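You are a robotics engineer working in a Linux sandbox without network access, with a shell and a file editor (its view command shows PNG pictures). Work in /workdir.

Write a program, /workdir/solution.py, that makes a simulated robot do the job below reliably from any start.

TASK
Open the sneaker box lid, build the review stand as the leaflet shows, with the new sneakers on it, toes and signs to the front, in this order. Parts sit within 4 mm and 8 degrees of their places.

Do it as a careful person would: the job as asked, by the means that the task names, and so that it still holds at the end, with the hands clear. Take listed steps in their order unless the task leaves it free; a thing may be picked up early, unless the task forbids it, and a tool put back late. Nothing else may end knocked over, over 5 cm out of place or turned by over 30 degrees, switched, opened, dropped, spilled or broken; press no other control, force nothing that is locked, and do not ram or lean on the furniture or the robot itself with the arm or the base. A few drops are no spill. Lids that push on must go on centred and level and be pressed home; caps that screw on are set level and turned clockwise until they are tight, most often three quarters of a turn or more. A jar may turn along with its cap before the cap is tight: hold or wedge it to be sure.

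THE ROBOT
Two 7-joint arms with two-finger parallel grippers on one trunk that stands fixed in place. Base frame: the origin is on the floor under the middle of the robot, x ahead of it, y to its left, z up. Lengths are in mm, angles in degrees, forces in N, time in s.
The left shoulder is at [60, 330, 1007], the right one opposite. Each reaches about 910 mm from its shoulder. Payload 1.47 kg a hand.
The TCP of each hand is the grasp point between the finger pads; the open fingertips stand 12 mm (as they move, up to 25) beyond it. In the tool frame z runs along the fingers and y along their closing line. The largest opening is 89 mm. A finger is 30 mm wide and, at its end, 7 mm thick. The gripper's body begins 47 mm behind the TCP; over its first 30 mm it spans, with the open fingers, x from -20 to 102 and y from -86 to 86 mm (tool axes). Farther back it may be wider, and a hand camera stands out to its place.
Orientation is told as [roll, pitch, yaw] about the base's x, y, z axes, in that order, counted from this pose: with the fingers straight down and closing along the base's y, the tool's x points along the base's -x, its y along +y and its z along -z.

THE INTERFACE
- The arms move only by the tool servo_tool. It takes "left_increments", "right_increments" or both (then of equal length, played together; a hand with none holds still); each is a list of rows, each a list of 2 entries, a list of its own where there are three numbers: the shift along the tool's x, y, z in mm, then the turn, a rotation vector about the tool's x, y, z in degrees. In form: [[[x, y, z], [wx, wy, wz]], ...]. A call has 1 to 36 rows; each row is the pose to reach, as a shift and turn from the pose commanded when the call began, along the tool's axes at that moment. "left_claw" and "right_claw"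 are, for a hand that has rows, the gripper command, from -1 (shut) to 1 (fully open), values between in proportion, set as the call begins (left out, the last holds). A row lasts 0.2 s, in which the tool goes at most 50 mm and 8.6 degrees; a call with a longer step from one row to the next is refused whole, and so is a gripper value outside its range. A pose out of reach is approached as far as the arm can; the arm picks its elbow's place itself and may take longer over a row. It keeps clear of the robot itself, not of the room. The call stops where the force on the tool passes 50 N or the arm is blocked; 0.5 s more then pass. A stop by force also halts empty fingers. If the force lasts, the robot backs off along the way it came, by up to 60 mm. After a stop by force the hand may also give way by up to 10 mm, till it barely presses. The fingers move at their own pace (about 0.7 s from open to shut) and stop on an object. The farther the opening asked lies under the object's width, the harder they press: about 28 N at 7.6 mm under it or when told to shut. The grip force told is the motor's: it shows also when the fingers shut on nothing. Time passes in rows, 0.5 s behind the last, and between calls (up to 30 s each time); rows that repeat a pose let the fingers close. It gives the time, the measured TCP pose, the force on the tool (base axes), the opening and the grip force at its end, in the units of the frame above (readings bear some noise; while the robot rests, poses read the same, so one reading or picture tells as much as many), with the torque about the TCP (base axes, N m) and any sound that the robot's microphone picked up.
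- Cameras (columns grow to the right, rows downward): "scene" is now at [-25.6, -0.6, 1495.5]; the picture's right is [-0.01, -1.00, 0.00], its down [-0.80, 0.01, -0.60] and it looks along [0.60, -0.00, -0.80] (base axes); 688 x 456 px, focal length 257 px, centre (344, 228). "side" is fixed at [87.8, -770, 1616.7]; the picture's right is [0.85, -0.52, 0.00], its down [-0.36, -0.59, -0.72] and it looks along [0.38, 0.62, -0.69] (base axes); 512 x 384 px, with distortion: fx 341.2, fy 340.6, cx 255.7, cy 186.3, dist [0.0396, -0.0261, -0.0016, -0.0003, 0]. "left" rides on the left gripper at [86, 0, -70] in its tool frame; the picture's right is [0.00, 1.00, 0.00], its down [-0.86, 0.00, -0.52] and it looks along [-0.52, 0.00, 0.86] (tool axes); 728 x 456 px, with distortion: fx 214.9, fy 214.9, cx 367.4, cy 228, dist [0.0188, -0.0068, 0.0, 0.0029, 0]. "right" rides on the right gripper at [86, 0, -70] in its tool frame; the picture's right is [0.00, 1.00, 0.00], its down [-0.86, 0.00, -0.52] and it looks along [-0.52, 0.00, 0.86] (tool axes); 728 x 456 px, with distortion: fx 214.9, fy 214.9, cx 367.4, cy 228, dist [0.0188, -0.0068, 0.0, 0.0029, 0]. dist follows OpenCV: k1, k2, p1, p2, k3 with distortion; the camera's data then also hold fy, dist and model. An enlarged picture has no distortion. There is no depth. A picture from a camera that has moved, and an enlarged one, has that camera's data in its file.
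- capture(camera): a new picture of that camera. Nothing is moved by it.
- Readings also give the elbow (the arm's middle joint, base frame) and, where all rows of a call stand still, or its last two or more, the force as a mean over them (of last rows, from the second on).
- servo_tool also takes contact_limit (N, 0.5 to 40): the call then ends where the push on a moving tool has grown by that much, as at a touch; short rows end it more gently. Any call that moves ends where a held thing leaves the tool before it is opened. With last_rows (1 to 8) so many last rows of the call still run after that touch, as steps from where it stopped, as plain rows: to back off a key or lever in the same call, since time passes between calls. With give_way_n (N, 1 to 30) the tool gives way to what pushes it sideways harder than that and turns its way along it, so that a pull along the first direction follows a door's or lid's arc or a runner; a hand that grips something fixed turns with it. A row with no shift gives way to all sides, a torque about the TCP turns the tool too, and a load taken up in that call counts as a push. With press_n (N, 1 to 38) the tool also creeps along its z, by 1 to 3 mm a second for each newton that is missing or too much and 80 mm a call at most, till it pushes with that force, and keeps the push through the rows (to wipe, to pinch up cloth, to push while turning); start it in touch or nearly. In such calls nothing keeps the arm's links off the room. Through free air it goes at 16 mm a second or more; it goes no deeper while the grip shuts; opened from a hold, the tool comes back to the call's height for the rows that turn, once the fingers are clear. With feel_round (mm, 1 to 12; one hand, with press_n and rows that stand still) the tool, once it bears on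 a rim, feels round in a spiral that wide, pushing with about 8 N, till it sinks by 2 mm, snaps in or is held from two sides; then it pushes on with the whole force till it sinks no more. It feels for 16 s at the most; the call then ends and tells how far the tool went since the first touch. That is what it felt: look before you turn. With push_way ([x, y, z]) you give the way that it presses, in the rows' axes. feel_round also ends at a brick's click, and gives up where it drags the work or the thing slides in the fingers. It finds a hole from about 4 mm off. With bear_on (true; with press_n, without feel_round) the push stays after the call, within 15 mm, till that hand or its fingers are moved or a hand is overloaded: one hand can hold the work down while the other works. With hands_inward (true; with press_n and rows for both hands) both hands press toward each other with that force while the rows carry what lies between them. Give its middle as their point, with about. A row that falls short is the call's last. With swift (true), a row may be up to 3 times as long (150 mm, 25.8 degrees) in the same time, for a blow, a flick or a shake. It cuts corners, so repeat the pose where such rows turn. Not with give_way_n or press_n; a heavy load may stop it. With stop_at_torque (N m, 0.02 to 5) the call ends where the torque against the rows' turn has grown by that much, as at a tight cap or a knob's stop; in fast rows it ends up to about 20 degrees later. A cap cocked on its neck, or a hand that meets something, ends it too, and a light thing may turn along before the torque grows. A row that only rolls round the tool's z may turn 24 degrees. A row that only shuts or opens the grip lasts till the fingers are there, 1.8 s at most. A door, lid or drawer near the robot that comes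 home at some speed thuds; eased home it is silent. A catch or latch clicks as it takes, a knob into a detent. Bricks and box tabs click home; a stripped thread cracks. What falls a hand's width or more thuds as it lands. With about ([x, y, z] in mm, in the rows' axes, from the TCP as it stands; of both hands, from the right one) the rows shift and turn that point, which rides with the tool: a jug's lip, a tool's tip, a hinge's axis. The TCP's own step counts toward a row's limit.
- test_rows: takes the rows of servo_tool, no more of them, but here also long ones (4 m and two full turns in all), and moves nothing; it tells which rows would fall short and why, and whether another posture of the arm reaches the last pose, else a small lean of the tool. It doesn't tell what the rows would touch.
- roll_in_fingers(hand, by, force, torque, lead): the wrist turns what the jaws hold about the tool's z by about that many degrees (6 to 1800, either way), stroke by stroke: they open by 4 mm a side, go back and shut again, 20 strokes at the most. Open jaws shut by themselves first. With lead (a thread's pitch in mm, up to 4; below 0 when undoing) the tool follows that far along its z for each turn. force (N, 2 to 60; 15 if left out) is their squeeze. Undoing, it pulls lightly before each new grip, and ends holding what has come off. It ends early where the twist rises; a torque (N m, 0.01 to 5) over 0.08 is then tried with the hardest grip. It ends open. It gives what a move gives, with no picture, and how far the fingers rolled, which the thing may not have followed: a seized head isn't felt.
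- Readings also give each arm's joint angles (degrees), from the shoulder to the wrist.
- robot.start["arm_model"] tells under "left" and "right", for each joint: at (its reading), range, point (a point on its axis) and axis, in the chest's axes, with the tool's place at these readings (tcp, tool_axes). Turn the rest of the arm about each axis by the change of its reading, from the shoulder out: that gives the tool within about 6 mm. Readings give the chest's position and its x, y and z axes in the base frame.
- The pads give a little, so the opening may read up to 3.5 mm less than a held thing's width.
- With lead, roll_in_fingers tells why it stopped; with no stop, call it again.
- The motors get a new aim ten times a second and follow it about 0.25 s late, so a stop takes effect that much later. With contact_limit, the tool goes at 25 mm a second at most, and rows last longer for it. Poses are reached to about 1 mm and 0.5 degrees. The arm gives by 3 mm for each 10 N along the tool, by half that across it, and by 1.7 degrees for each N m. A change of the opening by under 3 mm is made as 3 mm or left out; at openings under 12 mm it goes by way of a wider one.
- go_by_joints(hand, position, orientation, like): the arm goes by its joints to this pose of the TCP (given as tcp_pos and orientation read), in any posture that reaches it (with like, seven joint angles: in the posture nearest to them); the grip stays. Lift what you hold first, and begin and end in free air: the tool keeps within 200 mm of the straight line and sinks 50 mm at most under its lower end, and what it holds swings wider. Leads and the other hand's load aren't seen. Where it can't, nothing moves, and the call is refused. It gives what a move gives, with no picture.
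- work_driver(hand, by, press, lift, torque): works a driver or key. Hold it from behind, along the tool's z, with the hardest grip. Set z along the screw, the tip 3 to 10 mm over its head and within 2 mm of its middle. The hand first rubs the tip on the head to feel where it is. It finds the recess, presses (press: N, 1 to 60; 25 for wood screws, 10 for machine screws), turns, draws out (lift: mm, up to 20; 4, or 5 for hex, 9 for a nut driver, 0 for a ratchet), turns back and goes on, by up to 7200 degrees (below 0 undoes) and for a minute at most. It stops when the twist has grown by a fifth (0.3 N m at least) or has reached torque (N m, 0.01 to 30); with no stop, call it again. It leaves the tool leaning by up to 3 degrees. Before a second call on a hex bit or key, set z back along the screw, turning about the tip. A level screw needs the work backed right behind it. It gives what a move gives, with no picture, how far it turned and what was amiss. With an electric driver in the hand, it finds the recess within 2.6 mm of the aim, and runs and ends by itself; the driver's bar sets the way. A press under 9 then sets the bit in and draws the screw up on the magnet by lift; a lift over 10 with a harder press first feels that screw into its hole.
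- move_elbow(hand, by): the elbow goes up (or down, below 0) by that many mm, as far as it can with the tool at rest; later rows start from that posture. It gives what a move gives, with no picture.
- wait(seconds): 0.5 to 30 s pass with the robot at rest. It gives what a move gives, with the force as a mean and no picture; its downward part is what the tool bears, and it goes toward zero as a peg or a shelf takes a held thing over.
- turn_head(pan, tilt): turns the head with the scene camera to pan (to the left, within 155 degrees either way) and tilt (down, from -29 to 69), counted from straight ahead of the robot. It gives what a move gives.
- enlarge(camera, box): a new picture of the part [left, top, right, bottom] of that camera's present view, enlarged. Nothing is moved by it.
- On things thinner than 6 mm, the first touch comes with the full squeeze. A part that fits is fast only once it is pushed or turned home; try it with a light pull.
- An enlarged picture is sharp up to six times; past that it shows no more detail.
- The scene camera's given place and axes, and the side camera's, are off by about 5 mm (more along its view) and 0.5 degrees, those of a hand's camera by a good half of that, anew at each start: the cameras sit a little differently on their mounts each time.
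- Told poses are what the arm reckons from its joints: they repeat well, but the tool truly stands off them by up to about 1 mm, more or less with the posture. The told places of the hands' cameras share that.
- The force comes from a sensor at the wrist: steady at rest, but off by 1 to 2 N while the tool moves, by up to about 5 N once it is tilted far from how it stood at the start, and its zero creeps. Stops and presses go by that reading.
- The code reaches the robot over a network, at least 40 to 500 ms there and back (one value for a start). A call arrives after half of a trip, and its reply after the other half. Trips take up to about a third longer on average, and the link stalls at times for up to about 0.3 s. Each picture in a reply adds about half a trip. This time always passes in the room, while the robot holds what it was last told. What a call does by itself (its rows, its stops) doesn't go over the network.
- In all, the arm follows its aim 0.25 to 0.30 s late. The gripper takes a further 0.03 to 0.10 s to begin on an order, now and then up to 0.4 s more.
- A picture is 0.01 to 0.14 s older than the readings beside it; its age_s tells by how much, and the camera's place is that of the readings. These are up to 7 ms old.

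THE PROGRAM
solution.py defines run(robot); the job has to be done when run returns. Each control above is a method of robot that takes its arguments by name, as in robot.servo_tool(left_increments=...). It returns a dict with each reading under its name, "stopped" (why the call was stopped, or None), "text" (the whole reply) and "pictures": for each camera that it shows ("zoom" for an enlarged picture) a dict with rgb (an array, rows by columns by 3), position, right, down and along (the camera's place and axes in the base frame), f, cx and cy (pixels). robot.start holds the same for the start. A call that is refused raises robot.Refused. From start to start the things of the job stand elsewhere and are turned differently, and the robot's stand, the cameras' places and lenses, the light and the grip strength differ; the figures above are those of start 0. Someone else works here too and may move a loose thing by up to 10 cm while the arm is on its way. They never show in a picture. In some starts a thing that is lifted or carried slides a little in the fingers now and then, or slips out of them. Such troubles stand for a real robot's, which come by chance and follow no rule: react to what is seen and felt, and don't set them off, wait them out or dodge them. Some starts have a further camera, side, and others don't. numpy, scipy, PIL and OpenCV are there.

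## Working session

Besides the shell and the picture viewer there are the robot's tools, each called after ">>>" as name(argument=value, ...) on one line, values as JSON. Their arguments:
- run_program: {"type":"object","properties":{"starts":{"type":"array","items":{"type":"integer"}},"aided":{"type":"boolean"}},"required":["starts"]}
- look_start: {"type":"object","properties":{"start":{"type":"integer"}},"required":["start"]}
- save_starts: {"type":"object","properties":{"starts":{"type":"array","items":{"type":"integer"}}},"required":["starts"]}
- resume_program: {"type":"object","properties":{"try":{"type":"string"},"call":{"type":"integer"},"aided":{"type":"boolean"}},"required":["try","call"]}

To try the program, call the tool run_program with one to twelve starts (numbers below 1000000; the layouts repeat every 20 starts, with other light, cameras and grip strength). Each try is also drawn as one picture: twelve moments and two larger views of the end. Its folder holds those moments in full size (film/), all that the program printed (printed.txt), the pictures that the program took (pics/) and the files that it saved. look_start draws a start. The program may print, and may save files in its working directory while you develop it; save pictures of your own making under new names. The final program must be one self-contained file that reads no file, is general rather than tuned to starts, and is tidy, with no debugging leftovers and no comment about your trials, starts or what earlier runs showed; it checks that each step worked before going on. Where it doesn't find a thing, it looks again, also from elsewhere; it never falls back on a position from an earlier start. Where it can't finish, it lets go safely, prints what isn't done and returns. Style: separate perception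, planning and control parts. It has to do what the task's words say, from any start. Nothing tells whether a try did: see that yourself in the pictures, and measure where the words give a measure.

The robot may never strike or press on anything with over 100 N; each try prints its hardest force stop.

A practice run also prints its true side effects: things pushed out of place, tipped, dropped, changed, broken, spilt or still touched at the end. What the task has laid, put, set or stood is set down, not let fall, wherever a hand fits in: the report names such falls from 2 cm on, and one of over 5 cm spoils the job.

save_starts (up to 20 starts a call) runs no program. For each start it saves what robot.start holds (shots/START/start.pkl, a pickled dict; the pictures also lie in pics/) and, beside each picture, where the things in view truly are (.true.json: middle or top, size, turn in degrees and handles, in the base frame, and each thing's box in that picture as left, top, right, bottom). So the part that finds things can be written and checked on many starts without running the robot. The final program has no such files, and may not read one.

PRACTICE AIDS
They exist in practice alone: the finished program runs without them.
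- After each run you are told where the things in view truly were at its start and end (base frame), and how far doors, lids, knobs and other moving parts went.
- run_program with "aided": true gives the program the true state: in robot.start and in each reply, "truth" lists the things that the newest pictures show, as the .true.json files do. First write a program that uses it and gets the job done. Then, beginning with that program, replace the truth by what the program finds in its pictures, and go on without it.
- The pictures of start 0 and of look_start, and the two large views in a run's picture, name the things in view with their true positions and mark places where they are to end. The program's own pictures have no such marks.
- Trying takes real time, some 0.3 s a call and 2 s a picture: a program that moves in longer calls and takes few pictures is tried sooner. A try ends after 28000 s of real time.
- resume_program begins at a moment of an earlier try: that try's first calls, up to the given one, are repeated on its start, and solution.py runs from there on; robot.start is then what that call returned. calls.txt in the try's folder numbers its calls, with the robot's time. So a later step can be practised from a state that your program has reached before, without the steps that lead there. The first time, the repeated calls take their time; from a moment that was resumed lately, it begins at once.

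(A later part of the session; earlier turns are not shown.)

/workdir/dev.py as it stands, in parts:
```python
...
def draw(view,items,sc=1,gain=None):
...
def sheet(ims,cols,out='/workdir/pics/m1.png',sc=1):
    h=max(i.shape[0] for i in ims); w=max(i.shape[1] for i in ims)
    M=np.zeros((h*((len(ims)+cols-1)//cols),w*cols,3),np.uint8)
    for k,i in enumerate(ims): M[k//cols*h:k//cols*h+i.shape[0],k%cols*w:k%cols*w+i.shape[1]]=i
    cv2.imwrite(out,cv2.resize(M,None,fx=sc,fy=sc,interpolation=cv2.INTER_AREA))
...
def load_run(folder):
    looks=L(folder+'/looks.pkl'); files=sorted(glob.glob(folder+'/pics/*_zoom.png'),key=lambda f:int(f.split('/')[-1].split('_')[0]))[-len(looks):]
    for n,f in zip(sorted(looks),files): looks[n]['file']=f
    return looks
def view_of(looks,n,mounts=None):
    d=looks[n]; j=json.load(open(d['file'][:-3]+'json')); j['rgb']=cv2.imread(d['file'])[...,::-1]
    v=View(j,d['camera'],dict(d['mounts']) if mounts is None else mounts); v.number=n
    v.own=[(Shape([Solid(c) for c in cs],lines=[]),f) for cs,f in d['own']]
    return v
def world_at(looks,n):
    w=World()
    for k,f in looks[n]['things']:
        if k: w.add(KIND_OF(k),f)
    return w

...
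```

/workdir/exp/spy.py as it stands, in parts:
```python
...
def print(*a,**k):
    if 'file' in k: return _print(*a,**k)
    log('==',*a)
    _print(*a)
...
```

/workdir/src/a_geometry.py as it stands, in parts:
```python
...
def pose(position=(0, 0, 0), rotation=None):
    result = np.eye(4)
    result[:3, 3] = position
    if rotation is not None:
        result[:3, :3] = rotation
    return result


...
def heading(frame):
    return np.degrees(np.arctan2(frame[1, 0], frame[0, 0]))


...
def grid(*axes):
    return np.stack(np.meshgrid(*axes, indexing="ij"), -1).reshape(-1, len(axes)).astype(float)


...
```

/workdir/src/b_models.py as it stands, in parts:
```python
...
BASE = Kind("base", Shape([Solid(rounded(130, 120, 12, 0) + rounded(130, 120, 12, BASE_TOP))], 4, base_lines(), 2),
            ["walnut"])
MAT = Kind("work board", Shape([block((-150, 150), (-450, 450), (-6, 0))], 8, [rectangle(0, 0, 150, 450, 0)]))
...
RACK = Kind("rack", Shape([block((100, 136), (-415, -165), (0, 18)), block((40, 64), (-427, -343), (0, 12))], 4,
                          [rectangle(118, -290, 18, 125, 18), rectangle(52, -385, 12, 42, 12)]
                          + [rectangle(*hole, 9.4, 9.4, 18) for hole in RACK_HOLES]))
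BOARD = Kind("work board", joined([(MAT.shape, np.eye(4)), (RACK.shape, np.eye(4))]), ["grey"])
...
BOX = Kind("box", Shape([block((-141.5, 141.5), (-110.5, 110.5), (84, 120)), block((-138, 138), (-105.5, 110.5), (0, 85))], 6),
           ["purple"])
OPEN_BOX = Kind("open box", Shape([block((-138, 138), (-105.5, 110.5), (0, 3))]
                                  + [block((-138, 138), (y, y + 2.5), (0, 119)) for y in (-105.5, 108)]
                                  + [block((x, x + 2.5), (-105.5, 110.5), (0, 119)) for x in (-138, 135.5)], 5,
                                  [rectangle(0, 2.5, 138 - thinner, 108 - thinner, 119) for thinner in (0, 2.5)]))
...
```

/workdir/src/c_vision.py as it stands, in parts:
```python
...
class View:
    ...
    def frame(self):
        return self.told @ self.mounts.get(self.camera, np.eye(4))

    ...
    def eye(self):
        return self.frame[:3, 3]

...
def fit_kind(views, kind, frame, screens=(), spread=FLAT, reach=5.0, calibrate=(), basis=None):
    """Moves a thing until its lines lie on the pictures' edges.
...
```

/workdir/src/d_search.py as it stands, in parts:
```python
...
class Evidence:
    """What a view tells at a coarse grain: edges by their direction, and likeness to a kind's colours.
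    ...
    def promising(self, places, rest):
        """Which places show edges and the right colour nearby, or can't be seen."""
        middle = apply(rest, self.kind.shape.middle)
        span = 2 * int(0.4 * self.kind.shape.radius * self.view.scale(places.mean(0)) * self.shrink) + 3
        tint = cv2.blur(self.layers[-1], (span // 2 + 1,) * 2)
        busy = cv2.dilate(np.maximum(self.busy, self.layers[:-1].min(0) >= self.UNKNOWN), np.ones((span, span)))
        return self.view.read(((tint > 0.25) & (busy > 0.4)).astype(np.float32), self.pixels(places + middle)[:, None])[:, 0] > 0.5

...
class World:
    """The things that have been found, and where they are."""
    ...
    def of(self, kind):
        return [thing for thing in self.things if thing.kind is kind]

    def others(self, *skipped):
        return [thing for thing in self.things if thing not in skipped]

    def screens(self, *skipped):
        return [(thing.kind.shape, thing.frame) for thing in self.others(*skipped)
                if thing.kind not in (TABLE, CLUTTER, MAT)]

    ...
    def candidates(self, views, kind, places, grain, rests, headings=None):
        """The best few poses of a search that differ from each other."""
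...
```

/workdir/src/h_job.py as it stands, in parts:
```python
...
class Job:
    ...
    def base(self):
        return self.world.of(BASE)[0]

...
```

>>> run_program(starts=[2,6], aided=true)

```text
start 2: the program ran to its end; ended at 685 s after 383 calls; force stops 0; side effects: none; picture: runs/023_start2/film.png
truly, at the start (base frame, mm): sneaker box lid middle [495.0, 221.0, 831.0], turned to -0.0 degrees (shut 0.0, open 165.0); stand base middle [495.0, -60.0, 728.0], turned -90.0 degrees; short stand post middle [615.0, -231.0, 741.0], turned 180.0 degrees; short stand post middle [517.0, -549.0, 741.0], turned -25.0 degrees; heel rest middle [481.0, -285.0, 735.0], turned -90.0 degrees; toe rest middle [390.0, -290.0, 732.0], turned -90.0 degrees; long stand post middle [613.0, -340.0, 761.0], turned -90.0 degrees; long stand post middle [613.0, -390.0, 761.0], turned -90.0 degrees; heel rest middle [692.0, -410.0, 729.0], turned -76.0 degrees; toe rest middle [419.0, -512.0, 732.0], turned -31.0 degrees; sign mast middle [613.0, -490.0, 811.0], turned -90.0 degrees; title sign middle [551.0, -325.0, 749.0], turned -90.0 degrees; score plate middle [547.0, -485.0, 738.0], turned -90.0 degrees
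truly, at the end (base frame, mm): sneaker box lid middle [496.0, 462.0, 872.0], turned to 165.0 degrees (shut 0.0, open 165.0); stand base middle [487.0, -60.0, 728.0], turned -90.0 degrees; short stand post middle [584.0, 3.0, 747.0], turned 180.0 degrees; short stand post middle [452.0, 2.0, 747.0], turned -90.0 degrees; heel rest middle [589.0, -122.0, 816.0], turned -90.0 degrees; toe rest middle [453.0, -122.0, 813.0], turned -89.0 degrees; right trail sneaker middle [485.0, 0.0, 826.0], turned -179.0 degrees; long stand post middle [453.0, -122.0, 767.0], turned -89.0 degrees; long stand post middle [585.0, -122.0, 767.0], turned -90.0 degrees; heel rest middle [588.0, 3.0, 776.0], turned -90.0 degrees; toe rest middle [453.0, 2.0, 773.0], turned 90.0 degrees; left trail sneaker middle [486.0, -123.0, 866.0], turned -180.0 degrees; sign mast middle [595.0, -60.0, 817.0], turned -90.0 degrees; title sign middle [595.0, -60.0, 930.0], turned -90.0 degrees; score plate middle [379.0, -60.0, 744.0], turned -90.0 degrees; sneaker box middle [495.0, 237.0, 775.0], turned -90.0 degrees
truly, parts that move: sneaker box lid turns from 0 (shut) to 165 (open) degrees: -0 at the start, -0 to 165 on the way, 165 at the end
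trying to place the front short post: it is not seen to sit right
done: the box is open and the stand is built
clock 685.1 calls 383 looks 96 cpu 98

start 6: the program ran to its end; ended at 463 s after 88 calls; force stops 0; side effects: none; picture: runs/023_start6/film.png
truly, at the start (base frame, mm): sneaker box lid middle [545.0, 371.0, 831.0], turned to -0.0 degrees (shut 0.0, open 165.0); stand base middle [545.0, 90.0, 728.0], turned -90.0 degrees; short stand post middle [777.0, -121.0, 735.0], turned -164.0 degrees; short stand post middle [748.0, -445.0, 735.0], turned -130.0 degrees; heel rest middle [530.0, -135.0, 735.0], turned -90.0 degrees; toe rest middle [464.0, -103.0, 732.0], turned -92.0 degrees; long stand post middle [663.0, -190.0, 761.0], turned -90.0 degrees; long stand post middle [663.0, -240.0, 761.0], turned -90.0 degrees; heel rest middle [542.0, -297.0, 735.0], turned -77.0 degrees; toe rest middle [432.0, -383.0, 732.0], turned 126.0 degrees; sign mast middle [663.0, -340.0, 811.0], turned -90.0 degrees; title sign middle [604.0, -161.0, 749.0], turned 92.0 degrees; score plate middle [597.0, -335.0, 738.0], turned -90.0 degrees
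truly, at the end (base frame, mm): sneaker box lid middle [545.0, 371.0, 831.0], turned to -0.0 degrees (shut 0.0, open 165.0); stand base middle [545.0, 90.0, 728.0], turned -90.0 degrees; short stand post middle [777.0, -121.0, 735.0], turned -164.0 degrees; short stand post middle [748.0, -445.0, 735.0], turned -130.0 degrees; heel rest middle [530.0, -135.0, 735.0], turned -90.0 degrees; toe rest middle [464.0, -103.0, 732.0], turned -92.0 degrees; long stand post middle [663.0, -190.0, 761.0], turned -90.0 degrees; long stand post middle [663.0, -240.0, 761.0], turned -90.0 degrees; heel rest middle [542.0, -297.0, 735.0], turned -77.0 degrees; toe rest middle [432.0, -383.0, 732.0], turned 126.0 degrees; sign mast middle [663.0, -340.0, 811.0], turned -90.0 degrees; title sign middle [604.0, -161.0, 749.0], turned 92.0 degrees; score plate middle [597.0, -335.0, 738.0], turned -90.0 degrees; sneaker box middle [545.0, 385.0, 775.0], turned -90.0 degrees
truly, parts that move: sneaker box lid turns from 0 (shut) to 165 (open) degrees: -0 at the start, -0 to -0 on the way, -0 at the end
given up: a heel rest is not to be seen
not done: the lid, the score plate, the rear short post, the front short post, the rear long post, the front long post, the right heel rest, the left heel rest, the right toe rest, the left toe rest, the right sneaker, the left sneaker, the mast, the title sign
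clock 462.7 calls 88 looks 32 cpu 724
```

```bash
cd /workdir; grep -v "fits\|  add\|servo_tool stopped" runs/023_start2/log.txt | cut -c1-200; cut -c1-200 runs/023_start6/log.txt
```

```text
    3 #1     go_by_joints None  
    7 #2     go_by_joints None  
   27 #16   track base [16] True 0.22 n508 [24.6 11.5] ERR[-17.4 -19.5  -0. ] yaw11 tilt 0.0/0
   27 #16 calibrated right 0.76 [-1.6 -0.9  6.4] [-0.  -0.2  0.1] ERR[-0.7 -0.  -0. ] yaw0 tilt 0.0/0
   38 #23   track box [5] True 0.16 n283 [17.  32.5] 
   38 #23   track leaflet [5] True 0.67 n161 [3.  0.5] 
   89 #37   track base [37] True 0.71 n490 [3.  0.4] ERR[ 2.3  0.5 -0. ] yaw1 tilt 0.0/0
   89 #37 calibrated left 0.79 [0.2 0.2 0.1] [-0.3 -0.   0. ] ERR[ 0.9 -0.7 -0. ] yaw0 tilt 0.0/0
   89 #37 TASK open_lid
  100 #45   track box [41, 44, 45] True 0.16 n743 [32.5 11.9] 
  108 #50   track box [49, 50] True 0.42 n353 [0.6 0.4] 
  134 #60   track open box [56, 59, 60] True 0.64 n900 [1.7 0.8] 
  134 #60 MOVE ('score plate', 'right', 25, 'direct', 'tilt 15>15 w5 at [ 546.7 -484.1  738. ] margin 2.5')
  149 #65   track score plate [65] True 0.85 n97 [1.  0.9] ERR[0.1 1.8 0. ] yaw0 tilt 0.0/0
  155 #68   pinch 4.8 [-0.4 -0.6 -0. ] [-15.  24.   2. 122. -29.  34. -78.]
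  163 #74   track base [73] True 0.74 n300 [1.9 0.4] ERR[-0.4  0.7 -0. ] yaw0 tilt 0.0/0
  163 #74   hold [73, 74] 0.77 n137 [-1.1  0.1 -0.6] [0.1 0.9 0.1] was ERR[-0.9  1.1  0.6] yaw0 tilt 0.4/1 now ERR[ 1.1  0.7 -0.8] yaw-1 tilt 1.1/1
  167 #76     down  [ 0.1  0.6 16.3] [ 0.1 -0.2  0.6]
  171 #77     down feel [-0.4  0.1  0.5] [0.1 0.1 0.4]
  171 #77   let_down [-0.4  0.1  0.5] 4.8
  174 #81   track base [80] True 0.78 n247 [0.2 0. ] ERR[-0.4  0.5 -0. ] yaw0 tilt 0.0/0
  174 #81   seated score plate [80, 81] True 0.80/0.77 n164 [-0.1  0.2 -0. ] [-0.6 -0.2 -0.7] ERR[-0.6  0.8 -0. ] yaw-1 tilt 0.7/0 [0.19, 0.0, 0.0, 0.0]
  174 #81 == placed score plate
  174 #81 MOVE ('short post', 'right', 4, 'direct', 'tilt 0>0 w16 at [ 614.3 -230.4  741. ] margin 2.5')
  184 #85   track short post [85] True 0.87 n96 [0.6 1.1] ERR[-0.1  0.4  0. ] yaw1 tilt 0.0/0
  189 #88   pinch 16.0 [-0.4  0.3  0.3] [ -6.  35.  17. 106. -14.  42. -71.]
  196 #94   track base [93] True 0.60 n309 [0.7 0.3] ERR[-0.5 -0.2 -0. ] yaw0 tilt 0.0/0
  196 #94   hold [93, 94] 0.84 n81 [0.  0.1 0. ] [-0.  0.  0.] was ERR[-1.   0.  -0.2] yaw0 tilt 0.3/0 now ERR[-1.   0.1 -0.2] yaw0 tilt 0.3/0
  204 #97     down  [-0.2  0.2  0.1] [-0.3 -0.2  0.3]
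  204 #97   let_down [-0.2  0.2  0.1] 16.0
  207 #101   track base [100] True 0.72 n327 [0.4 0.2] ERR[-0.8 -0.1  0. ] yaw0 tilt 0.0/0
  207 #101   seated rear short post [100, 101] True 0.87/0.88 n156 [ 0.2 -0.  -0. ] [-0.4  0.3 -0.5] ERR[-0.7  0.4 -0. ] yaw-0 tilt 0.5/0 
  207 #101 == placed rear short post
  207 #101 MOVE ('short post', 'right', 4, 'direct', 'tilt 0>0 w16 at [ 517.1 -548.7  741. ] margin 2.5')
  216 #105   track short post [105] True 0.88 n93 [0.5 2.6] ERR[0.4 0.7 0. ] yaw1 tilt 0.0/0
  222 #108   pinch 16.0 [-0.1 -0.1  0.3] [-18.  25.  -8. 120.   5.  35.  -4.]
  230 #114   track base [113] True 0.78 n192 [0.2 0.1] ERR[-0.6 -0.1  0. ] yaw0 tilt 0.0/0
  230 #114   hold [113, 114] 0.71 n68 [0.1 0.  0. ] [ 0.  -0.1 -0. ] was ERR[ 0.6 -0.4  0.9] yaw-0 tilt 0.3/1 now ERR[ 0.5 -0.5  0.9] yaw0 tilt 0.3/1
  236 #117     down  [-0.6  0.3 14.7] [-0.3 -0.1  0.2]
  254 #118     down feel [-9.7  1.  -2.8] [ 0.1 -0.1  5.2]
  254 #118   let_down [-9.7  1.  -2.8] 16.0
  258 #122   track base [121] True 0.46 n189 [0.9 0.3] ERR[-1.5 -0.   0. ] yaw0 tilt 0.0/0
  258 #122   seated front short post [121, 122] True 0.37/0.59 n113 [-8.3  0.6  0.5] [ 0.6 -0.2  0.7] ERR[-1.3 -0.1  0.5] yaw0 tilt 0.6/0 
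  271 #129   track base [125, 128] True 0.58 n502 [0.7 0.1] ERR[-2.1 -0.3  0. ] yaw0 tilt 0.0/0
  271 #129   seated front short post [125, 128, 129] True 0.49/0.61 n248 [-7.7 -0.  -0.2] [0.  0.2 0.4] ERR[-1.1 -0.6 -0.2] yaw-0 tilt 0.2/0 
  271 #129 == trying to place the front short post: it is not seen to sit right
  271 #129 MOVE ('short post', 'right', 4, 'direct', 'tilt 0>0 w16 at [450.9   1.4 746.8] margin 2.5')
  280 #132   track short post [132] True 0.84 n72 [0.4 0.1] ERR[-0.9 -0.2 -0.2] yaw-0 tilt 0.2/0
  285 #135   pinch 16.0 [-0.4  0.4  0.6] [ 23.  26.  18. 118. -13.  37. -42.]
  291 #141   track base [140] True 0.55 n346 [5.5 0.1] ERR[1.5 0.4 0. ] yaw0 tilt 0.0/0
  291 #141   hold [140, 141] 0.86 n68 [ 1.5  0.3 -1.5] [-0.2 -1.8 -0. ] was ERR[-0.9 -0.4  0.6] yaw0 tilt 0.3/1 now ERR[-0.6  0.2  2.2] yaw0 tilt 2.1/1
  296 #144     down  [-1.3  0.8 17.5] [-0.4  0.   0.3]
  300 #145     down feel [-1.6  0.1  2.1] [-0.2  0.2  1.8]
  300 #145   let_down [-1.6  0.1  2.1] 16.0
  303 #149   track base [148] True 0.74 n320 [1.9 0.1] ERR[-0.4  0.4  0. ] yaw0 tilt 0.0/0
  303 #149   seated front short post [148, 149] True 0.82/0.83 n127 [0.1 0.1 0. ] [-0.1  0.4 -0.5] ERR[-0.6  0.2  0. ] yaw0 tilt 0.4/0 
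  303 #149 == placed front short post
  303 #149 MOVE ('long post', 'right', 0, 'direct', 'tilt 0>0 w16 at [ 612.8 -389.2  761. ] margin 2.5')
  311 #153   track long post [153] True 0.83 n103 [0.4 0.2] ERR[0.2 0.5 0. ] yaw0 tilt 0.0/0
  317 #156   pinch 16.0 [ 0.2 -0.2 -0.4] [-12.  29.   6. 107.  -4.  44. -94.]
  323 #161   track base [160] True 0.77 n211 [0.5 0. ] ERR[-0.8  0.   0. ] yaw0 tilt 0.0/0
  323 #161   hold [160, 161] 0.83 n132 [ 0.1  0.  -0. ] [0.  0.4 0. ] was ERR[-0.6  0.2  0. ] yaw0 tilt 0.0/0 now ERR[-0.6 -0.5  0.1] yaw0 tilt 0.4/0
  329 #163     down  [ 0.2 -0.2 -0.2] [-1.5 -0.7  4.2]
  329 #163   let_down [ 0.2 -0.2 -0.2] 16.0
  333 #167   track base [166] True 0.81 n194 [0.5 0.1] ERR[-1.1  0.4  0. ] yaw0 tilt 0.0/0
  333 #167   seated rear long post [166, 167] True 0.92/0.93 n200 [ 0.2 -0.1  0. ] [ 0.1  0.3 -0.3] ERR[-1.2  0.9  0. ] yaw0 tilt 0.4/0 
  333 #167 == placed rear long post
  333 #167 MOVE ('long post', 'right', 0, 'direct', 'tilt 0>0 w16 at [ 612.8 -339.3  761. ] margin 2.5')
  339 #171   track long post [171] True 0.81 n103 [0.4 0.5] ERR[0.2 0.7 0. ] yaw0 tilt 0.0/0
  345 #175   pinch 16.0 [-0.2  0.2 -0.1] [-10.  29.   9. 108.  -6.  43. -87.]
  352 #180   track base [179] True 0.78 n216 [0.6 0. ] ERR[-0.5  0.5  0. ] yaw0 tilt 0.0/0
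  352 #180   hold [179, 180] 0.89 n114 [-0.1  0.2 -0.4] [-0.2  0.3  0.1] was ERR[-1.   0.4  0.3] yaw-0 tilt 0.2/0 now ERR[-0.7  0.5  0.7] yaw-1 tilt 0.3/0
  359 #183     down  [0.5 0.6 0.6] [-0.2 -0.2  0.4]
  359 #183   let_down [0.5 0.6 0.6] 16.0
  362 #187   track base [186] True 0.81 n188 [0.4 0. ] ERR[-0.4  0.1  0. ] yaw0 tilt 0.0/0
  362 #187   seated front long post [186, 187] True 0.93/0.92 n186 [ 0.1 -0.1  0. ] [ 0.2  0.1 -0.1] ERR[-0.8 -0.3  0. ] yaw0 tilt 0.2/0 
  362 #187 == placed front long post
  362 #187 MOVE ('heel rest', 'right', 0, 'direct', 'tilt 0>0 w80 at [ 691.2 -409.7  729.5] margin 2.5')
  369 #191   track heel rest [191] True 0.87 n211 [1.4 0.5] ERR[0.7 0.2 0.5] yaw0 tilt 0.0/0
  376 #195   pinch 80.1 [ 0.3 -0.3 -0.3] [ -8.  49.   0.  84.  -1.  47. -21.]
  384 #201   track base [200] True 0.60 n222 [0.4 0.2] ERR[-0.8 -0.   0. ] yaw0 tilt 0.0/0
  384 #201   seated rear short post [200, 201] True 0.77/0.78 n120 [ 0.1  0.  -0. ] [-0.2  0.6  0.1] ERR[-0.6 -0.6 -0. ] yaw0 tilt 0.7/0 
  384 #201   hold [200, 201] 0.76 n346 [-0.   0.6 -0.6] [-0.1  0.6 -0. ] was ERR[-0.3  0.8 -0.1] yaw0 tilt 0.3/0 now ERR[-0.2  0.2  0.5] yaw0 tilt 0.7/0
  391 #203     down  [1.1 0.8 0.3] [-0.4 -1.   4.5]
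  391 #203   let_down [1.1 0.8 0.3] 80.1
  395 #207   track base [206] True 0.65 n243 [0.2 0.2] ERR[-0.6  0.   0. ] yaw0 tilt 0.0/0
  395 #207   seated right heel rest [206, 207] True 0.84/0.84 n469 [-0.   0.2  0. ] [ 0.1 -0.3 -0.5] ERR[-0.3  0.1  0.5] yaw-0 tilt 0.3/0 
  395 #207 == placed right heel rest
  395 #207 MOVE ('heel rest', 'right', 3, 'direct', 'tilt 0>0 w80 at [ 480.3 -284.8  735.5] margin 2.5')
  400 #211   track heel rest [211] True 0.81 n211 [0.5 0.1] ERR[-0.1 -0.1  0.5] yaw0 tilt 0.0/0
  407 #215   pinch 80.1 [-0.5 -0.5 -0.3] [  7.  17.  -1. 140.   0.  24.   6.]
  415 #222   track base [221] True 0.71 n145 [0.8 0.3] ERR[-0.8  0.8  0. ] yaw0 tilt 0.0/0
  415 #222   seated rear long post [221, 222] True 0.75/0.74 n199 [ 0.1 -0.1  0. ] [ 0.1  0.6 -0.1] ERR[-1.2  0.8  0. ] yaw-0 tilt 0.6/0 
  415 #222   hold [221, 222] 0.78 n329 [ 1.7  0.2 -1. ] [ 0.1  0.1 -0. ] was ERR[-1.1 -0.2  0.5] yaw0 tilt 0.0/0 now ERR[-0.4  0.6  0.6] yaw0 tilt 0.2/0
  421 #224     down  [1.1 0.3 0.8] [-0.5 -0.6  4.2]
  421 #224   let_down [1.1 0.3 0.8] 80.1
  425 #228   track base [227] True 0.63 n223 [0.2 0.2] ERR[-0.6  0.6  0. ] yaw0 tilt 0.0/0
  425 #228   seated left heel rest [227, 228] True 0.78/0.79 n474 [0.3 0.  0. ] [-0.   0.4  0.1] ERR[-0.6 -0.   0.5] yaw0 tilt 0.4/0 
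  425 #228 == placed left heel rest
  425 #228 MOVE ('toe rest', 'right', 5, 'direct', 'tilt 0>0 w42 at [ 419.5 -512.   732.5] margin 2.5')
  432 #232   track toe rest [232] True 0.85 n183 [0.7 0.1] ERR[-0.2  0.3  0.5] yaw-0 tilt 0.0/0
  438 #235   pinch 42.0 [ 0.1 -0.1  0.3] [-11.  14. -15. 143.   9.  24.  -2.]
  447 #241   track base [240] True 0.68 n172 [0.4 0.1] ERR[-1.   0.5  0. ] yaw0 tilt 0.0/0
  447 #241   seated front short post [240, 241] True 0.82/0.82 n40 [-0.1  0.  -0. ] [-0.1 -0.5 -0.2] ERR[-1.8  0.4 -0. ] yaw0 tilt 0.6/0 
  447 #241   hold [240, 241] 0.78 n280 [-0.2  0.  -0. ] [-0.   0.1  0. ] was ERR[-0.8  0.6  0.3] yaw0 tilt 0.2/0 now ERR[-0.8  0.4  0.3] yaw0 tilt 0.3/0
  453 #243     down  [ 1.   0.7 -0.4] [0.  0.2 5.6]
  453 #243   let_down [ 1.   0.7 -0.4] 41.7
  457 #247   track base [246] True 0.81 n188 [0.4 0.1] ERR[-0.6  0.4  0. ] yaw0 tilt 0.0/0
  457 #247   seated right toe rest [246, 247] True 0.76/0.75 n389 [1. 0. 0.] [-0.4  0.2 -0.4] ERR[-0.7  0.5  0.5] yaw0 tilt 0.5/0 
  457 #247 == placed right toe rest
  457 #247 MOVE ('toe rest', 'right', 15, 'direct', 'tilt 0>0 w42 at [ 389.1 -290.2  732.5] margin 2.5')
  463 #251   track toe rest [251] True 0.83 n182 [0.6 0.1] ERR[-0.3 -0.   0.5] yaw0 tilt 0.0/0
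  470 #255   pinch 41.7 [-0.3 -0.8 -0.3] [ 10.   4.  -3. 157.   1.  19. -84.]
  477 #261   track base [260] True 0.74 n194 [0.8 0.1] ERR[-0.9  1.2  0. ] yaw0 tilt 0.0/0
  477 #261   seated front long post [260, 261] True 0.85/0.85 n94 [-0.  -0.1  0. ] [0.1 0.1 0.1] ERR[-1.5  0.9  0. ] yaw0 tilt 0.1/0 
  477 #261   hold [260, 261] 0.76 n299 [ 1.7 -0.   0.8] [-0.  0.  0.] was ERR[-1.  -0.3  1.8] yaw-0 tilt 0.4/1 now ERR[-1.   1.4  1. ] yaw-0 tilt 0.4/1
  484 #264     down  [0.7 0.6 1.2] [-0.4  0.1  0.9]
  484 #264   let_down [0.7 0.6 1.2] 42.0
  487 #268   track base [267] True 0.79 n186 [1.  0.2] ERR[-0.1  0.7  0. ] yaw0 tilt 0.0/0
  487 #268   seated left toe rest [267, 268] True 0.66/0.79 n401 [-1.5  0.5  1.4] [ 0.2  2.5 -0.4] ERR[-1.2  0.6  0.9] yaw0 tilt 2.5/1 
  487 #268 == placed left toe rest
  487 #268 MOVE ('right sneaker', 'left', 18, 'direct', 'tilt 5>6 w8 at [495.2 288.3 764. ] margin 2.5')
  500 #275   track right sneaker [275] True 0.66 n321 [1.4 0.8] ERR[ 1.4 -1.2  1.3] yaw0 tilt 0.8/0
  507 #279   pinch 7.1 [-0.1  0.3 -0.1] [  2.  23.   4. 120.   7.  36.   5.]
  516 #286   track base [285] True 0.71 n120 [2.3 0.2] ERR[ 1.7 -0.6  0. ] yaw1 tilt 0.0/0
  516 #286   hold [285, 286] 0.61 n514 [-0.   1.4  0.5] [ 0.2  0.8 -0.6] was ERR[1.2 1.9 0.3] yaw-0 tilt 0.3/1 now ERR[ 1.3 -0.2 -0.8] yaw0 tilt 0.8/1
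  525 #291     down  [ 0.8 -0.5 -0.3] [ 0.  -0.1  0.6]
  525 #291   let_down [ 0.8 -0.5 -0.3] 7.1
  538 #301   track base [297, 300] True 0.71 n324 [0.2 0. ] ERR[ 1.7 -0.5  0. ] yaw1 tilt 0.0/0
  538 #301   seated right sneaker [297, 300, 301] True 0.69/0.69 n1190 [-0.  -1.3  0.1] [ 0.1 -0.   0.7] ERR[ 0.7 -0.8  0.1] yaw0 tilt 0.1/0 
  538 #301 == placed right sneaker
  538 #301 MOVE ('left sneaker', 'left', 12, 'direct', 'tilt 16>16 w8 at [495.3 185.7 764. ] margin 2.5')
  545 #305   track left sneaker [305] True 0.66 n298 [1.7 0.5] ERR[ 1.1 -0.8  1.5] yaw0 tilt 0.5/0
  551 #308   pinch 7.7 [-0.5  0.3  0.2] [ 14.  20.  -0. 128. -23.  19.  29.]
  559 #314   track base [313] True 0.45 n49 [2.4 0. ] ERR[ 1.2 -2.8  0. ] yaw1 tilt 0.0/0
  559 #314   hold [313, 314] 0.62 n483 [ 0.5 -0.9  0.1] [-0.2 -0.4 -0.4] was ERR[ 0.8 -1.6  0.1] yaw1 tilt 0.1/1 now ERR[ 1.3 -1.3  0.7] yaw1 tilt 0.5/1
  568 #319     down  [0.4 0.4 0.6] [-0.3  0.3  1.3]
  568 #319   let_down [0.4 0.4 0.6] 7.7
  582 #330   track base [325, 329] True 0.72 n262 [2.2 0.2] ERR[ 0.7 -0.7  0. ] yaw0 tilt 0.0/0
  582 #330   seated left sneaker [325, 329, 330] True 0.60/0.65 n1187 [ 0.1 -1.   0.1] [-0.1  0.1  0.4] ERR[ 0.2 -0.7  0.1] yaw1 tilt 0.1/0 
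  582 #330 == placed left sneaker
  582 #330 MOVE ('mast', 'right', 6, 'direct', 'tilt 0>0 w16 at [ 613.2 -489.2  811. ] margin 2.5')
  596 #337   track mast [337] True 0.68 n102 [0.1 0.3] ERR[0.3 0.8 0. ] yaw-0 tilt 0.0/0
  602 #340   pinch 16.0 [ 0.2  0.1 -0.3] [  -8.   26.   -9.   99.    5.   55. -109.]
  612 #346   track base [345] True 0.63 n41 [1.3 0.3] ERR[-0.7 -0.6  0. ] yaw0 tilt 0.0/0
  612 #346   hold [345, 346] 0.68 n154 [-0.2  0.  -0. ] [-0.  -0.5 -0. ] was ERR[-0.1  1.1  0.3] yaw-1 tilt 0.4/1 now ERR[-0.1  0.4  0.3] yaw-0 tilt 0.7/1
  618 #349     down  [ 0.5 -0.1 14.1] [-0.2  0.   0.1]
  637 #350     down feel [ 5.   0.1 -2.2] [-7.5  3.3  7.9]
  637 #350   let_down [ 5.   0.1 -2.2] 16.0
  641 #354   track base [353] True 0.52 n55 [0.9 0. ] ERR[-0.7  0.3  0. ] yaw0 tilt 0.0/0
  641 #354   seated mast [353, 354] True 0.76/0.76 n252 [ 0.1 -0.   0. ] [-0.   0.2  0. ] ERR[-0.3  0.7  0. ] yaw-1 tilt 0.2/0 
  641 #354 == placed mast
  641 #354 MOVE ('title sign', 'right', 0, 'direct', 'tilt 0>0 w8 at [ 550.3 -324.4  749.5] margin 2.5')
  647 #358   track title sign [358] True 0.79 n161 [0.5 0.2] ERR[-0.2  0.6  0.5] yaw-0 tilt 0.0/0
  652 #361   pinch 8.0 [ 0.1 -0.1 -0.5] [  3.  22.  -2. 124.   1.  34. -90.]
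  659 #366   track base [365] True 0.58 n86 [0.3 0.4] ERR[-1.   0.1  0. ] yaw1 tilt 0.0/0
  659 #366   seated mast [365, 366] True 0.71/0.76 n158 [ 0. -0.  0.] [-0.   0.4 -0.1] ERR[-0.4  1.3 -0. ] yaw-0 tilt 0.4/0 
  659 #366   hold [365, 366] 0.72 n320 [-0.   0.1 -0. ] [-0.   0.   0.1] was ERR[-1.1  0.2  0.1] yaw0 tilt 0.4/0 now ERR[-1.   0.2  0.1] yaw0 tilt 0.3/0
  665 #368     down  [ 0.6 -0.2 -0.2] [-0.3 -0.4  3.4]
  665 #368   let_down [ 0.6 -0.2 -0.2] 8.0
  668 #372   track base [371] True 0.52 n51 [1.2 0.1] ERR[-1.   1.3  0. ] yaw1 tilt 0.0/0
  668 #372   seated title sign [371, 372] True 0.69/0.73 n384 [-0.4  0.   0. ] [-0.2  0.8  0.6] ERR[-0.7  1.4  0.5] yaw1 tilt 0.8/0 [0.0, 0.0, 0.29, 0.0]
  668 #372 == placed title sign
  668 #372 TASK review
  678 #380   track base [375, 379] True 0.63 n242 [2.  0.3] ERR[-0.2 -0.5  0. ] yaw0 tilt 0.0/0
  678 #380   seated score plate [375, 379, 380] True 0.59/0.56 n184 [-0.1  0.2  0. ] [-0.3 -0.2 -0.4] ERR[-0.4 -0.7  0. ] yaw-0 tilt 0.4/0 [0.19, -0.03, 0.0, 0.0]
  678 #380   seated right sneaker [375, 379, 380] True 0.66/0.67 n1231 [ 0.3 -1.   0.1] [ 0.3 -0.3  1. ] ERR[-0.6  0.2  0.1] yaw0 tilt 0.4/0 
  678 #380   seated left sneaker [375, 379, 380] True 0.64/0.64 n1213 [ 0.5 -1.   0.1] [-0.  -0.1  0.2] ERR[ 0.3 -0.5  0.1] yaw0 tilt 0.1/1 
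  678 #380   seated title sign [375, 379, 380] True 0.68/0.68 n659 [-0.   0.3 -0. ] [-0.3 -1.3 -0.1] ERR[-0.7  0.5  0.5] yaw0 tilt 1.3/0 [0.0, 0.0, 0.65, 0.0]
  685 #383 == done: the box is open and the stand is built
    4 #1     go_by_joints None  
    7 #2     go_by_joints None  
    9 #5   fits box [5] [0.61, 0.19, 0.17, 0.16] [547.4 383.4 716. ]
    9 #5   add box [547.4 383.4 716. ] 1 
    9 #5   fits base [5] [0.67, 0.56, 0.46, 0.33] [551.1  88.9 716. ]
    9 #5   add base [551.1  88.9 716. ] 1 ERR[ 6.1 -1.1  0. ] yaw1 tilt 0.0/0
    9 #5   fits leaflet [5] [0.53, 0.35, 0.32, 0.32] [815.9 133.1 710. ]
    9 #5   add leaflet [815.9 133.1 710. ] 3 
   31 #16   fits base [16] [0.2, 0.2, 0.2, 0.18] [433.1 181.  716. ]
   31 #16   track base [16] True 0.20 n303 [149.7  35.8] ERR[-111.9   91.     0. ] yaw36 tilt 0.0/0
   31 #16 calibrated right 0.83 [ 0.1 -0.2 -1. ] [-0.2  0.1  0.1] ERR[ 0.5  1.9 -0. ] yaw0 tilt 0.0/0
   31 #16   fits work board [5] [0.41, 0.4, 0.25, 0.25] [540.8 386.1 716. ]
   31 #16   add work board [540.8 386.1 716. ] 0 
   31 #16   add rack [540.8 386.1 716. ] 0 
   31 #16   add table [540.8 386.1 716. ] 0 
   31 #16   add what stands behind [540.8 386.1 716. ] 0 
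   44 #25   track box [5] True 0.64 n390 [1.9 0.9] 
   44 #25   track leaflet [5] True 0.67 n161 [4.5 2.7] 
   44 #25   fits title sign [20, 24, 25] [0.36, 0.34, 0.25, 0.23, 0.21] [ 603.7 -158.8  710. ]
   44 #25   fits heel rest [20, 24, 25] [0.66, 0.43, 0.32, 0.31, 0.3] [ 528.2 -132.7  716. ]
   44 #25   add heel rest [ 528.2 -132.7  716. ] 0 ERR[1.1 2.1 0.6] yaw0 tilt 1.2/0
   44 #25   fits toe rest [20, 24, 25] [0.71, 0.45, 0.3, 0.3, 0.29] [ 464.4 -101.   716.1]
   44 #25   add toe rest [ 464.4 -101.   716.1] 178 ERR[0.4 2.  0.6] yaw0 tilt 0.1/0
   44 #25   fits score plate [20, 24, 25] [0.25, 0.24, 0.22, 0.22, 0.21] [711.5 -32.5 710. ]
   44 #25   fits mast [20, 24, 25] [0.33, 0.32, 0.3, 0.29, 0.28] [ 773.1 -140.4  710. ]
   44 #25   fits long post [20, 24, 25] [0.42, 0.39, 0.33, 0.32, 0.31] [ 779.1 -119.7  710. ]
   44 #25   add long post [ 779.1 -119.7  710. ] 16 ERR[116.1  70.3  -6. ] yaw16 tilt 0.0/0
   44 #25   fits short post [20, 24, 25] [0.4, 0.4, 0.38, 0.35, 0.34] [511.6 -27.7 748. ]
   79 #29   fits title sign [24, 28, 29] [0.36, 0.34, 0.32, 0.27, 0.26] [ 603.7 -160.1  710. ]
   79 #29   fits heel rest [24, 28, 29] [0.29, 0.28, 0.17, 0.17, 0.17] [836.9 -77.2 745.3]
   79 #29   fits toe rest [24, 28, 29] [0.4, 0.25, 0.24, 0.24, 0.23] [ 664.1 -124.6  726.8]
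   79 #29   fits score plate [24, 28, 29] [0.32, 0.31, 0.29, 0.28, 0.27] [ 638.7 -193.3  710. ]
   79 #29   fits mast [24, 28, 29] [0.33, 0.32, 0.31, 0.28, 0.27] [368.9 -97.9 718. ]
   79 #29   fits long post [24, 28, 29] [0.39, 0.37, 0.36, 0.35, 0.35] [438.1 -28.2 748. ]
   79 #29   fits short post [24, 28, 29] [0.51, 0.42, 0.36, 0.36, 0.34] [501.2 -28.4 748. ]
   79 #29   add short post [501.2 -28.4 748. ] -2 ERR[-274.9  117.5   13. ] yaw-18 tilt 90.0/0
   79 #29   add short post [525.2 -28.6 748. ] -1 ERR[-251.2  117.4   13. ] yaw-17 tilt 90.0/0
  114 #33   fits title sign [28, 32, 33] [0.52, 0.52, 0.32, 0.26, 0.25] [ 607.  -161.9  710. ]
  114 #33   add title sign [ 607.  -161.9  710. ] -179 ERR[ 3.  -0.9 -5.5] yaw-1 tilt 0.0/0
  114 #33   fits heel rest [28, 32, 33] [0.14, 0.13, 0.13, 0.13, 0.13] [490.1 -85.  721.1]
  114 #33   fits toe rest [28, 32, 33] [0.24, 0.23, 0.23, 0.23, 0.23] [414.6 -84.6 743. ]
  114 #33   fits score plate [28, 32, 33] [0.33, 0.3, 0.29, 0.28, 0.28] [ 439.2 -201.1  712.4]
  114 #33   fits mast [28, 32, 33] [0.42, 0.36, 0.35, 0.32, 0.31] [373.9 -80.  718. ]
  114 #33   fits long post [28, 32, 33] [0.37, 0.35, 0.33, 0.32, 0.32] [585.3  58.8 748. ]
  154 #40   fits heel rest [36, 39, 40] [0.17, 0.15, 0.15, 0.15, 0.14] [748.5 -51.6 745.3]
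  190 #45   fits heel rest [39, 44, 45] [0.18, 0.17, 0.16, 0.16, 0.15] [742.1 -51.9 710. ]
  225 #49   fits heel rest [44, 48, 49] [0.14, 0.14, 0.14, 0.14, 0.13] [674.9   2.7 751.1]
  272 #58   fits heel rest [54, 57, 58] [0.34, 0.32, 0.31, 0.29, 0.29] [652.3 683.5 716. ]
  308 #63   fits heel rest [57, 62, 63] [0.3, 0.3, 0.29, 0.29, 0.28] [627.6 703.5 728.2]
  343 #67   fits heel rest [62, 66, 67] [0.33, 0.3, 0.29, 0.29, 0.27] [718.2 690.3 710. ]
  386 #76   fits heel rest [71, 75, 76] [0.33, 0.31, 0.3, 0.3, 0.29] [638.3 703.  727.1]
  410 #81   fits heel rest [75, 80, 81] [0.33, 0.32, 0.32, 0.32, 0.32] [657.5 699.6 728.2]
  435 #85   fits heel rest [80, 84, 85] [0.31, 0.3, 0.29, 0.29, 0.29] [643.1 759.1 727.1]
  435 #85 == given up: a heel rest is not to be seen
  463 #88     go_by_joints None  
  463 #88 == not done: the lid, the score plate, the rear short post, the front short post, the rear long post, the front long post, the right heel rest, the left heel rest, the right toe rest, the le
```

View /workdir/runs/023_start2/film.png

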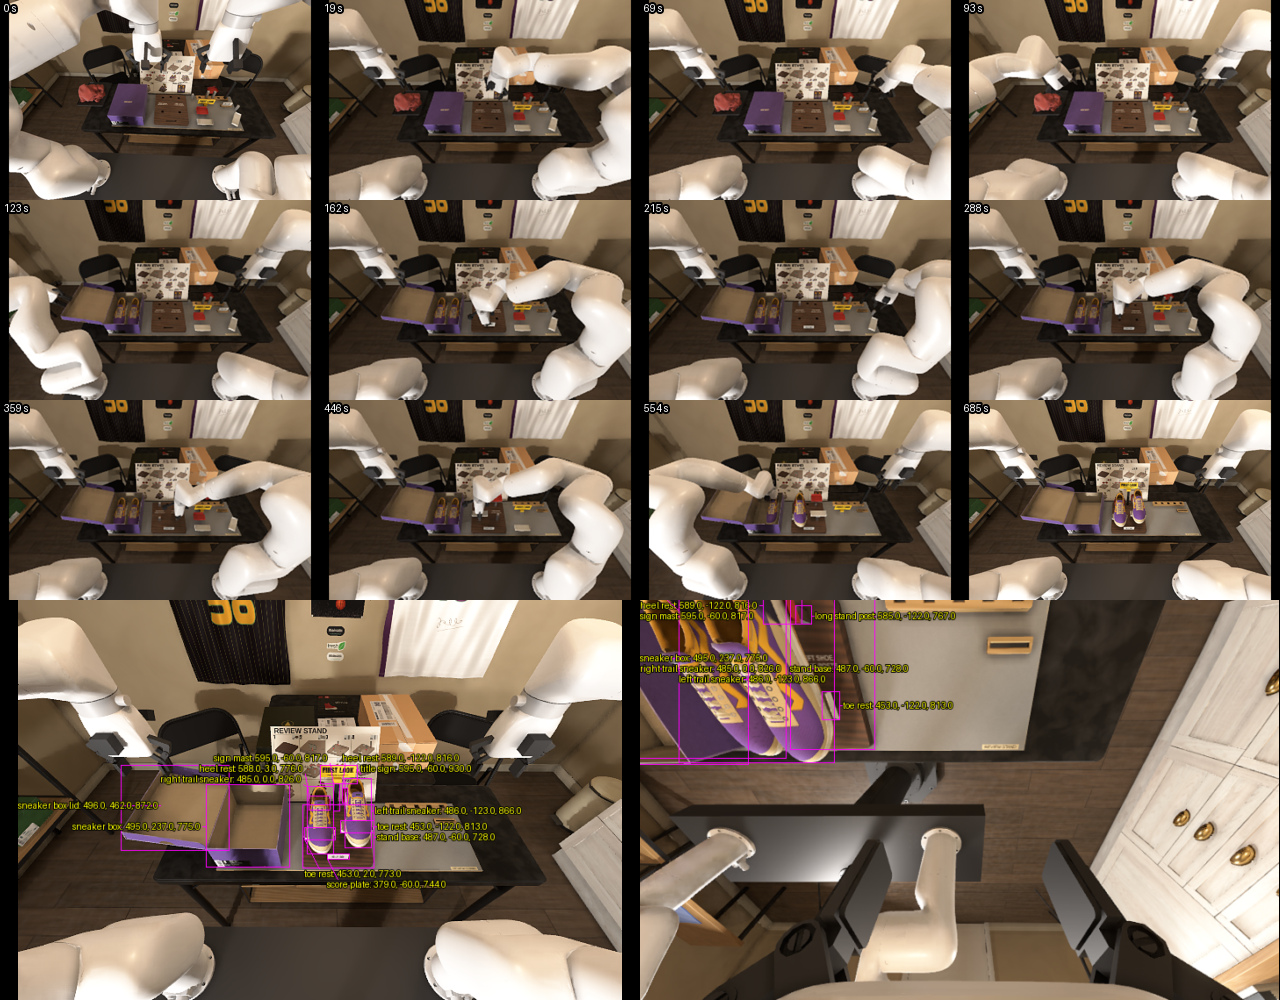

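```bash
cd /workdir && cat > t33.py <<'E'
from dev import *
looks=load_run('runs/023_start6')
v=view_of(looks,5,looks[20]['mounts']); W=world_at(looks,16)
true=pose((545,50,716))
ims=[draw(v,[(BOARD.shape,true)],1)]
v16=view_of(looks,16); ims.append(draw(v16,[(BASE.shape,W.of(BASE)[0].frame)]))
for F in (true,pose((540.8,386,716))):
    for k in (BOARD,MAT,RACK):
        f=fit_kind([v],k,F,W.screens(),reach=6); print(k.name,round(f.score,2),f.count,f.frame[:3,3])
l2=load_run('runs/023_start2'); W2=world_at(l2,60); b=world_at(l2,56).of(OPEN_BOX)[0].frame
for n in (44,45,49,50): ims.append(draw(view_of(l2,n),[(BOX.shape,b)]))
sheet(ims,2)
E
python3 t33.py
```

```text
work board 0.4 470 [542.32  46.45 716.  ]
work board 0.64 206 [542.33  46.4  716.  ]
rack 0.48 296 [549.23  48.77 716.  ]
work board 0.4 159 [540.79 386.05 716.  ]
work board 0.43 135 [540.7  393.99 716.  ]
rack 0.4 27 [577.88 391.17 716.  ]
```

View /workdir/pics/m1.png

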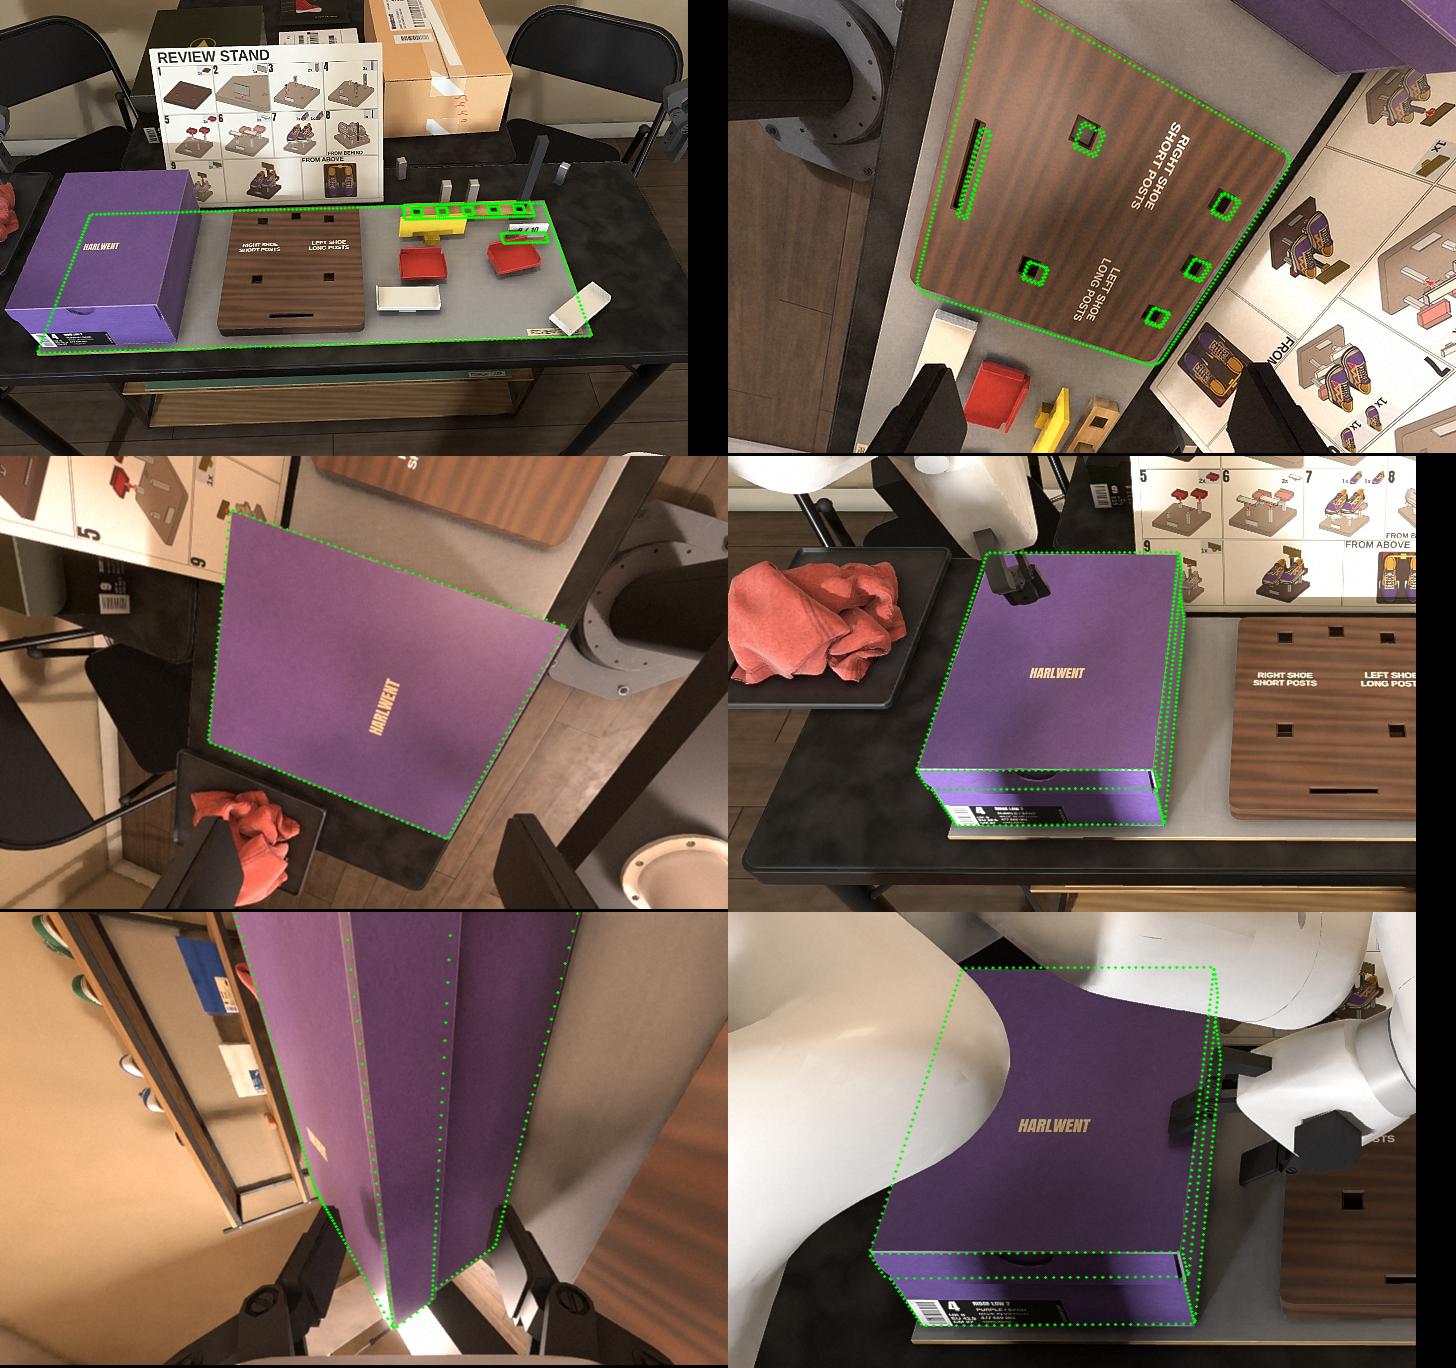

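```bash
cd /workdir && cat > t34.py <<'E'
from dev import *
import time
looks=load_run('runs/023_start6')
W=world_at(looks,16); base=W.of(BASE)[0]; print([t.kind.name for t in W.things])
for ns in ([16],[13],[10,13]):
    ns=[min(looks,key=lambda q:abs(q-n)) for n in ns]; vs=[view_of(looks,n) for n in ns]
    rest=World(W.others(base)); spots=base.frame[:2,3]+grid(*[np.arange(-120,121,5)]*2); places=np.c_[spots,np.full(len(spots),716)]
    t=time.time(); ev=Evidence(vs[0],BASE,places.mean(0),6.3,rest.things); pr=ev.promising(places,np.eye(4)); print(ns,'promising',pr.mean(),pr[len(pr)//2],ev.shrink,ev.grain)
    c=rest.candidates(vs,BASE,places,6.3,[np.eye(4)],np.arange(-40,41,4))
    print([(round(float(s),2),f[:2,3].round(),round(heading(f))) for s,f in c[:5]],time.time()-t)
    if ns==[16]: sheet([cv2.cvtColor((np.clip(l,0,1)*255).astype(np.uint8),cv2.COLOR_GRAY2BGR) for l in (ev.layers[-1],ev.busy)],2,sc=2)
E
python3 t34.py
```

```text
['box', 'base', 'leaflet']
[16] promising 1.0 True 0.37280374520650666 2.5
[(0.24, array([671., 204.]), 40), (0.24, array([431.,   4.]), 40), (0.24, array([431.,  94.]), 40), (0.24, array([431.,   4.]), -36), (0.24, array([431.,  94.]), -36)] 0.34480738639831543
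[13] promising 1.0 True 0.373890476678879 2.5
[(0.86, array([546.,  94.]), 0), (0.54, array([536., 124.]), 16), (0.52, array([551., -16.]), 0), (0.52, array([561.,   9.]), 0), (0.5, array([456.,  94.]), 0)] 0.2891223430633545
[9, 13] promising 1.0 True 0.37171371757556165 2.5
[(0.84, array([546.,  94.]), 0), (0.5, array([456.,  94.]), 0), (0.5, array([636.,  94.]), 0), (0.49, array([551., -21.]), 4), (0.48, array([541., 124.]), 16)] 0.5413994789123535
```

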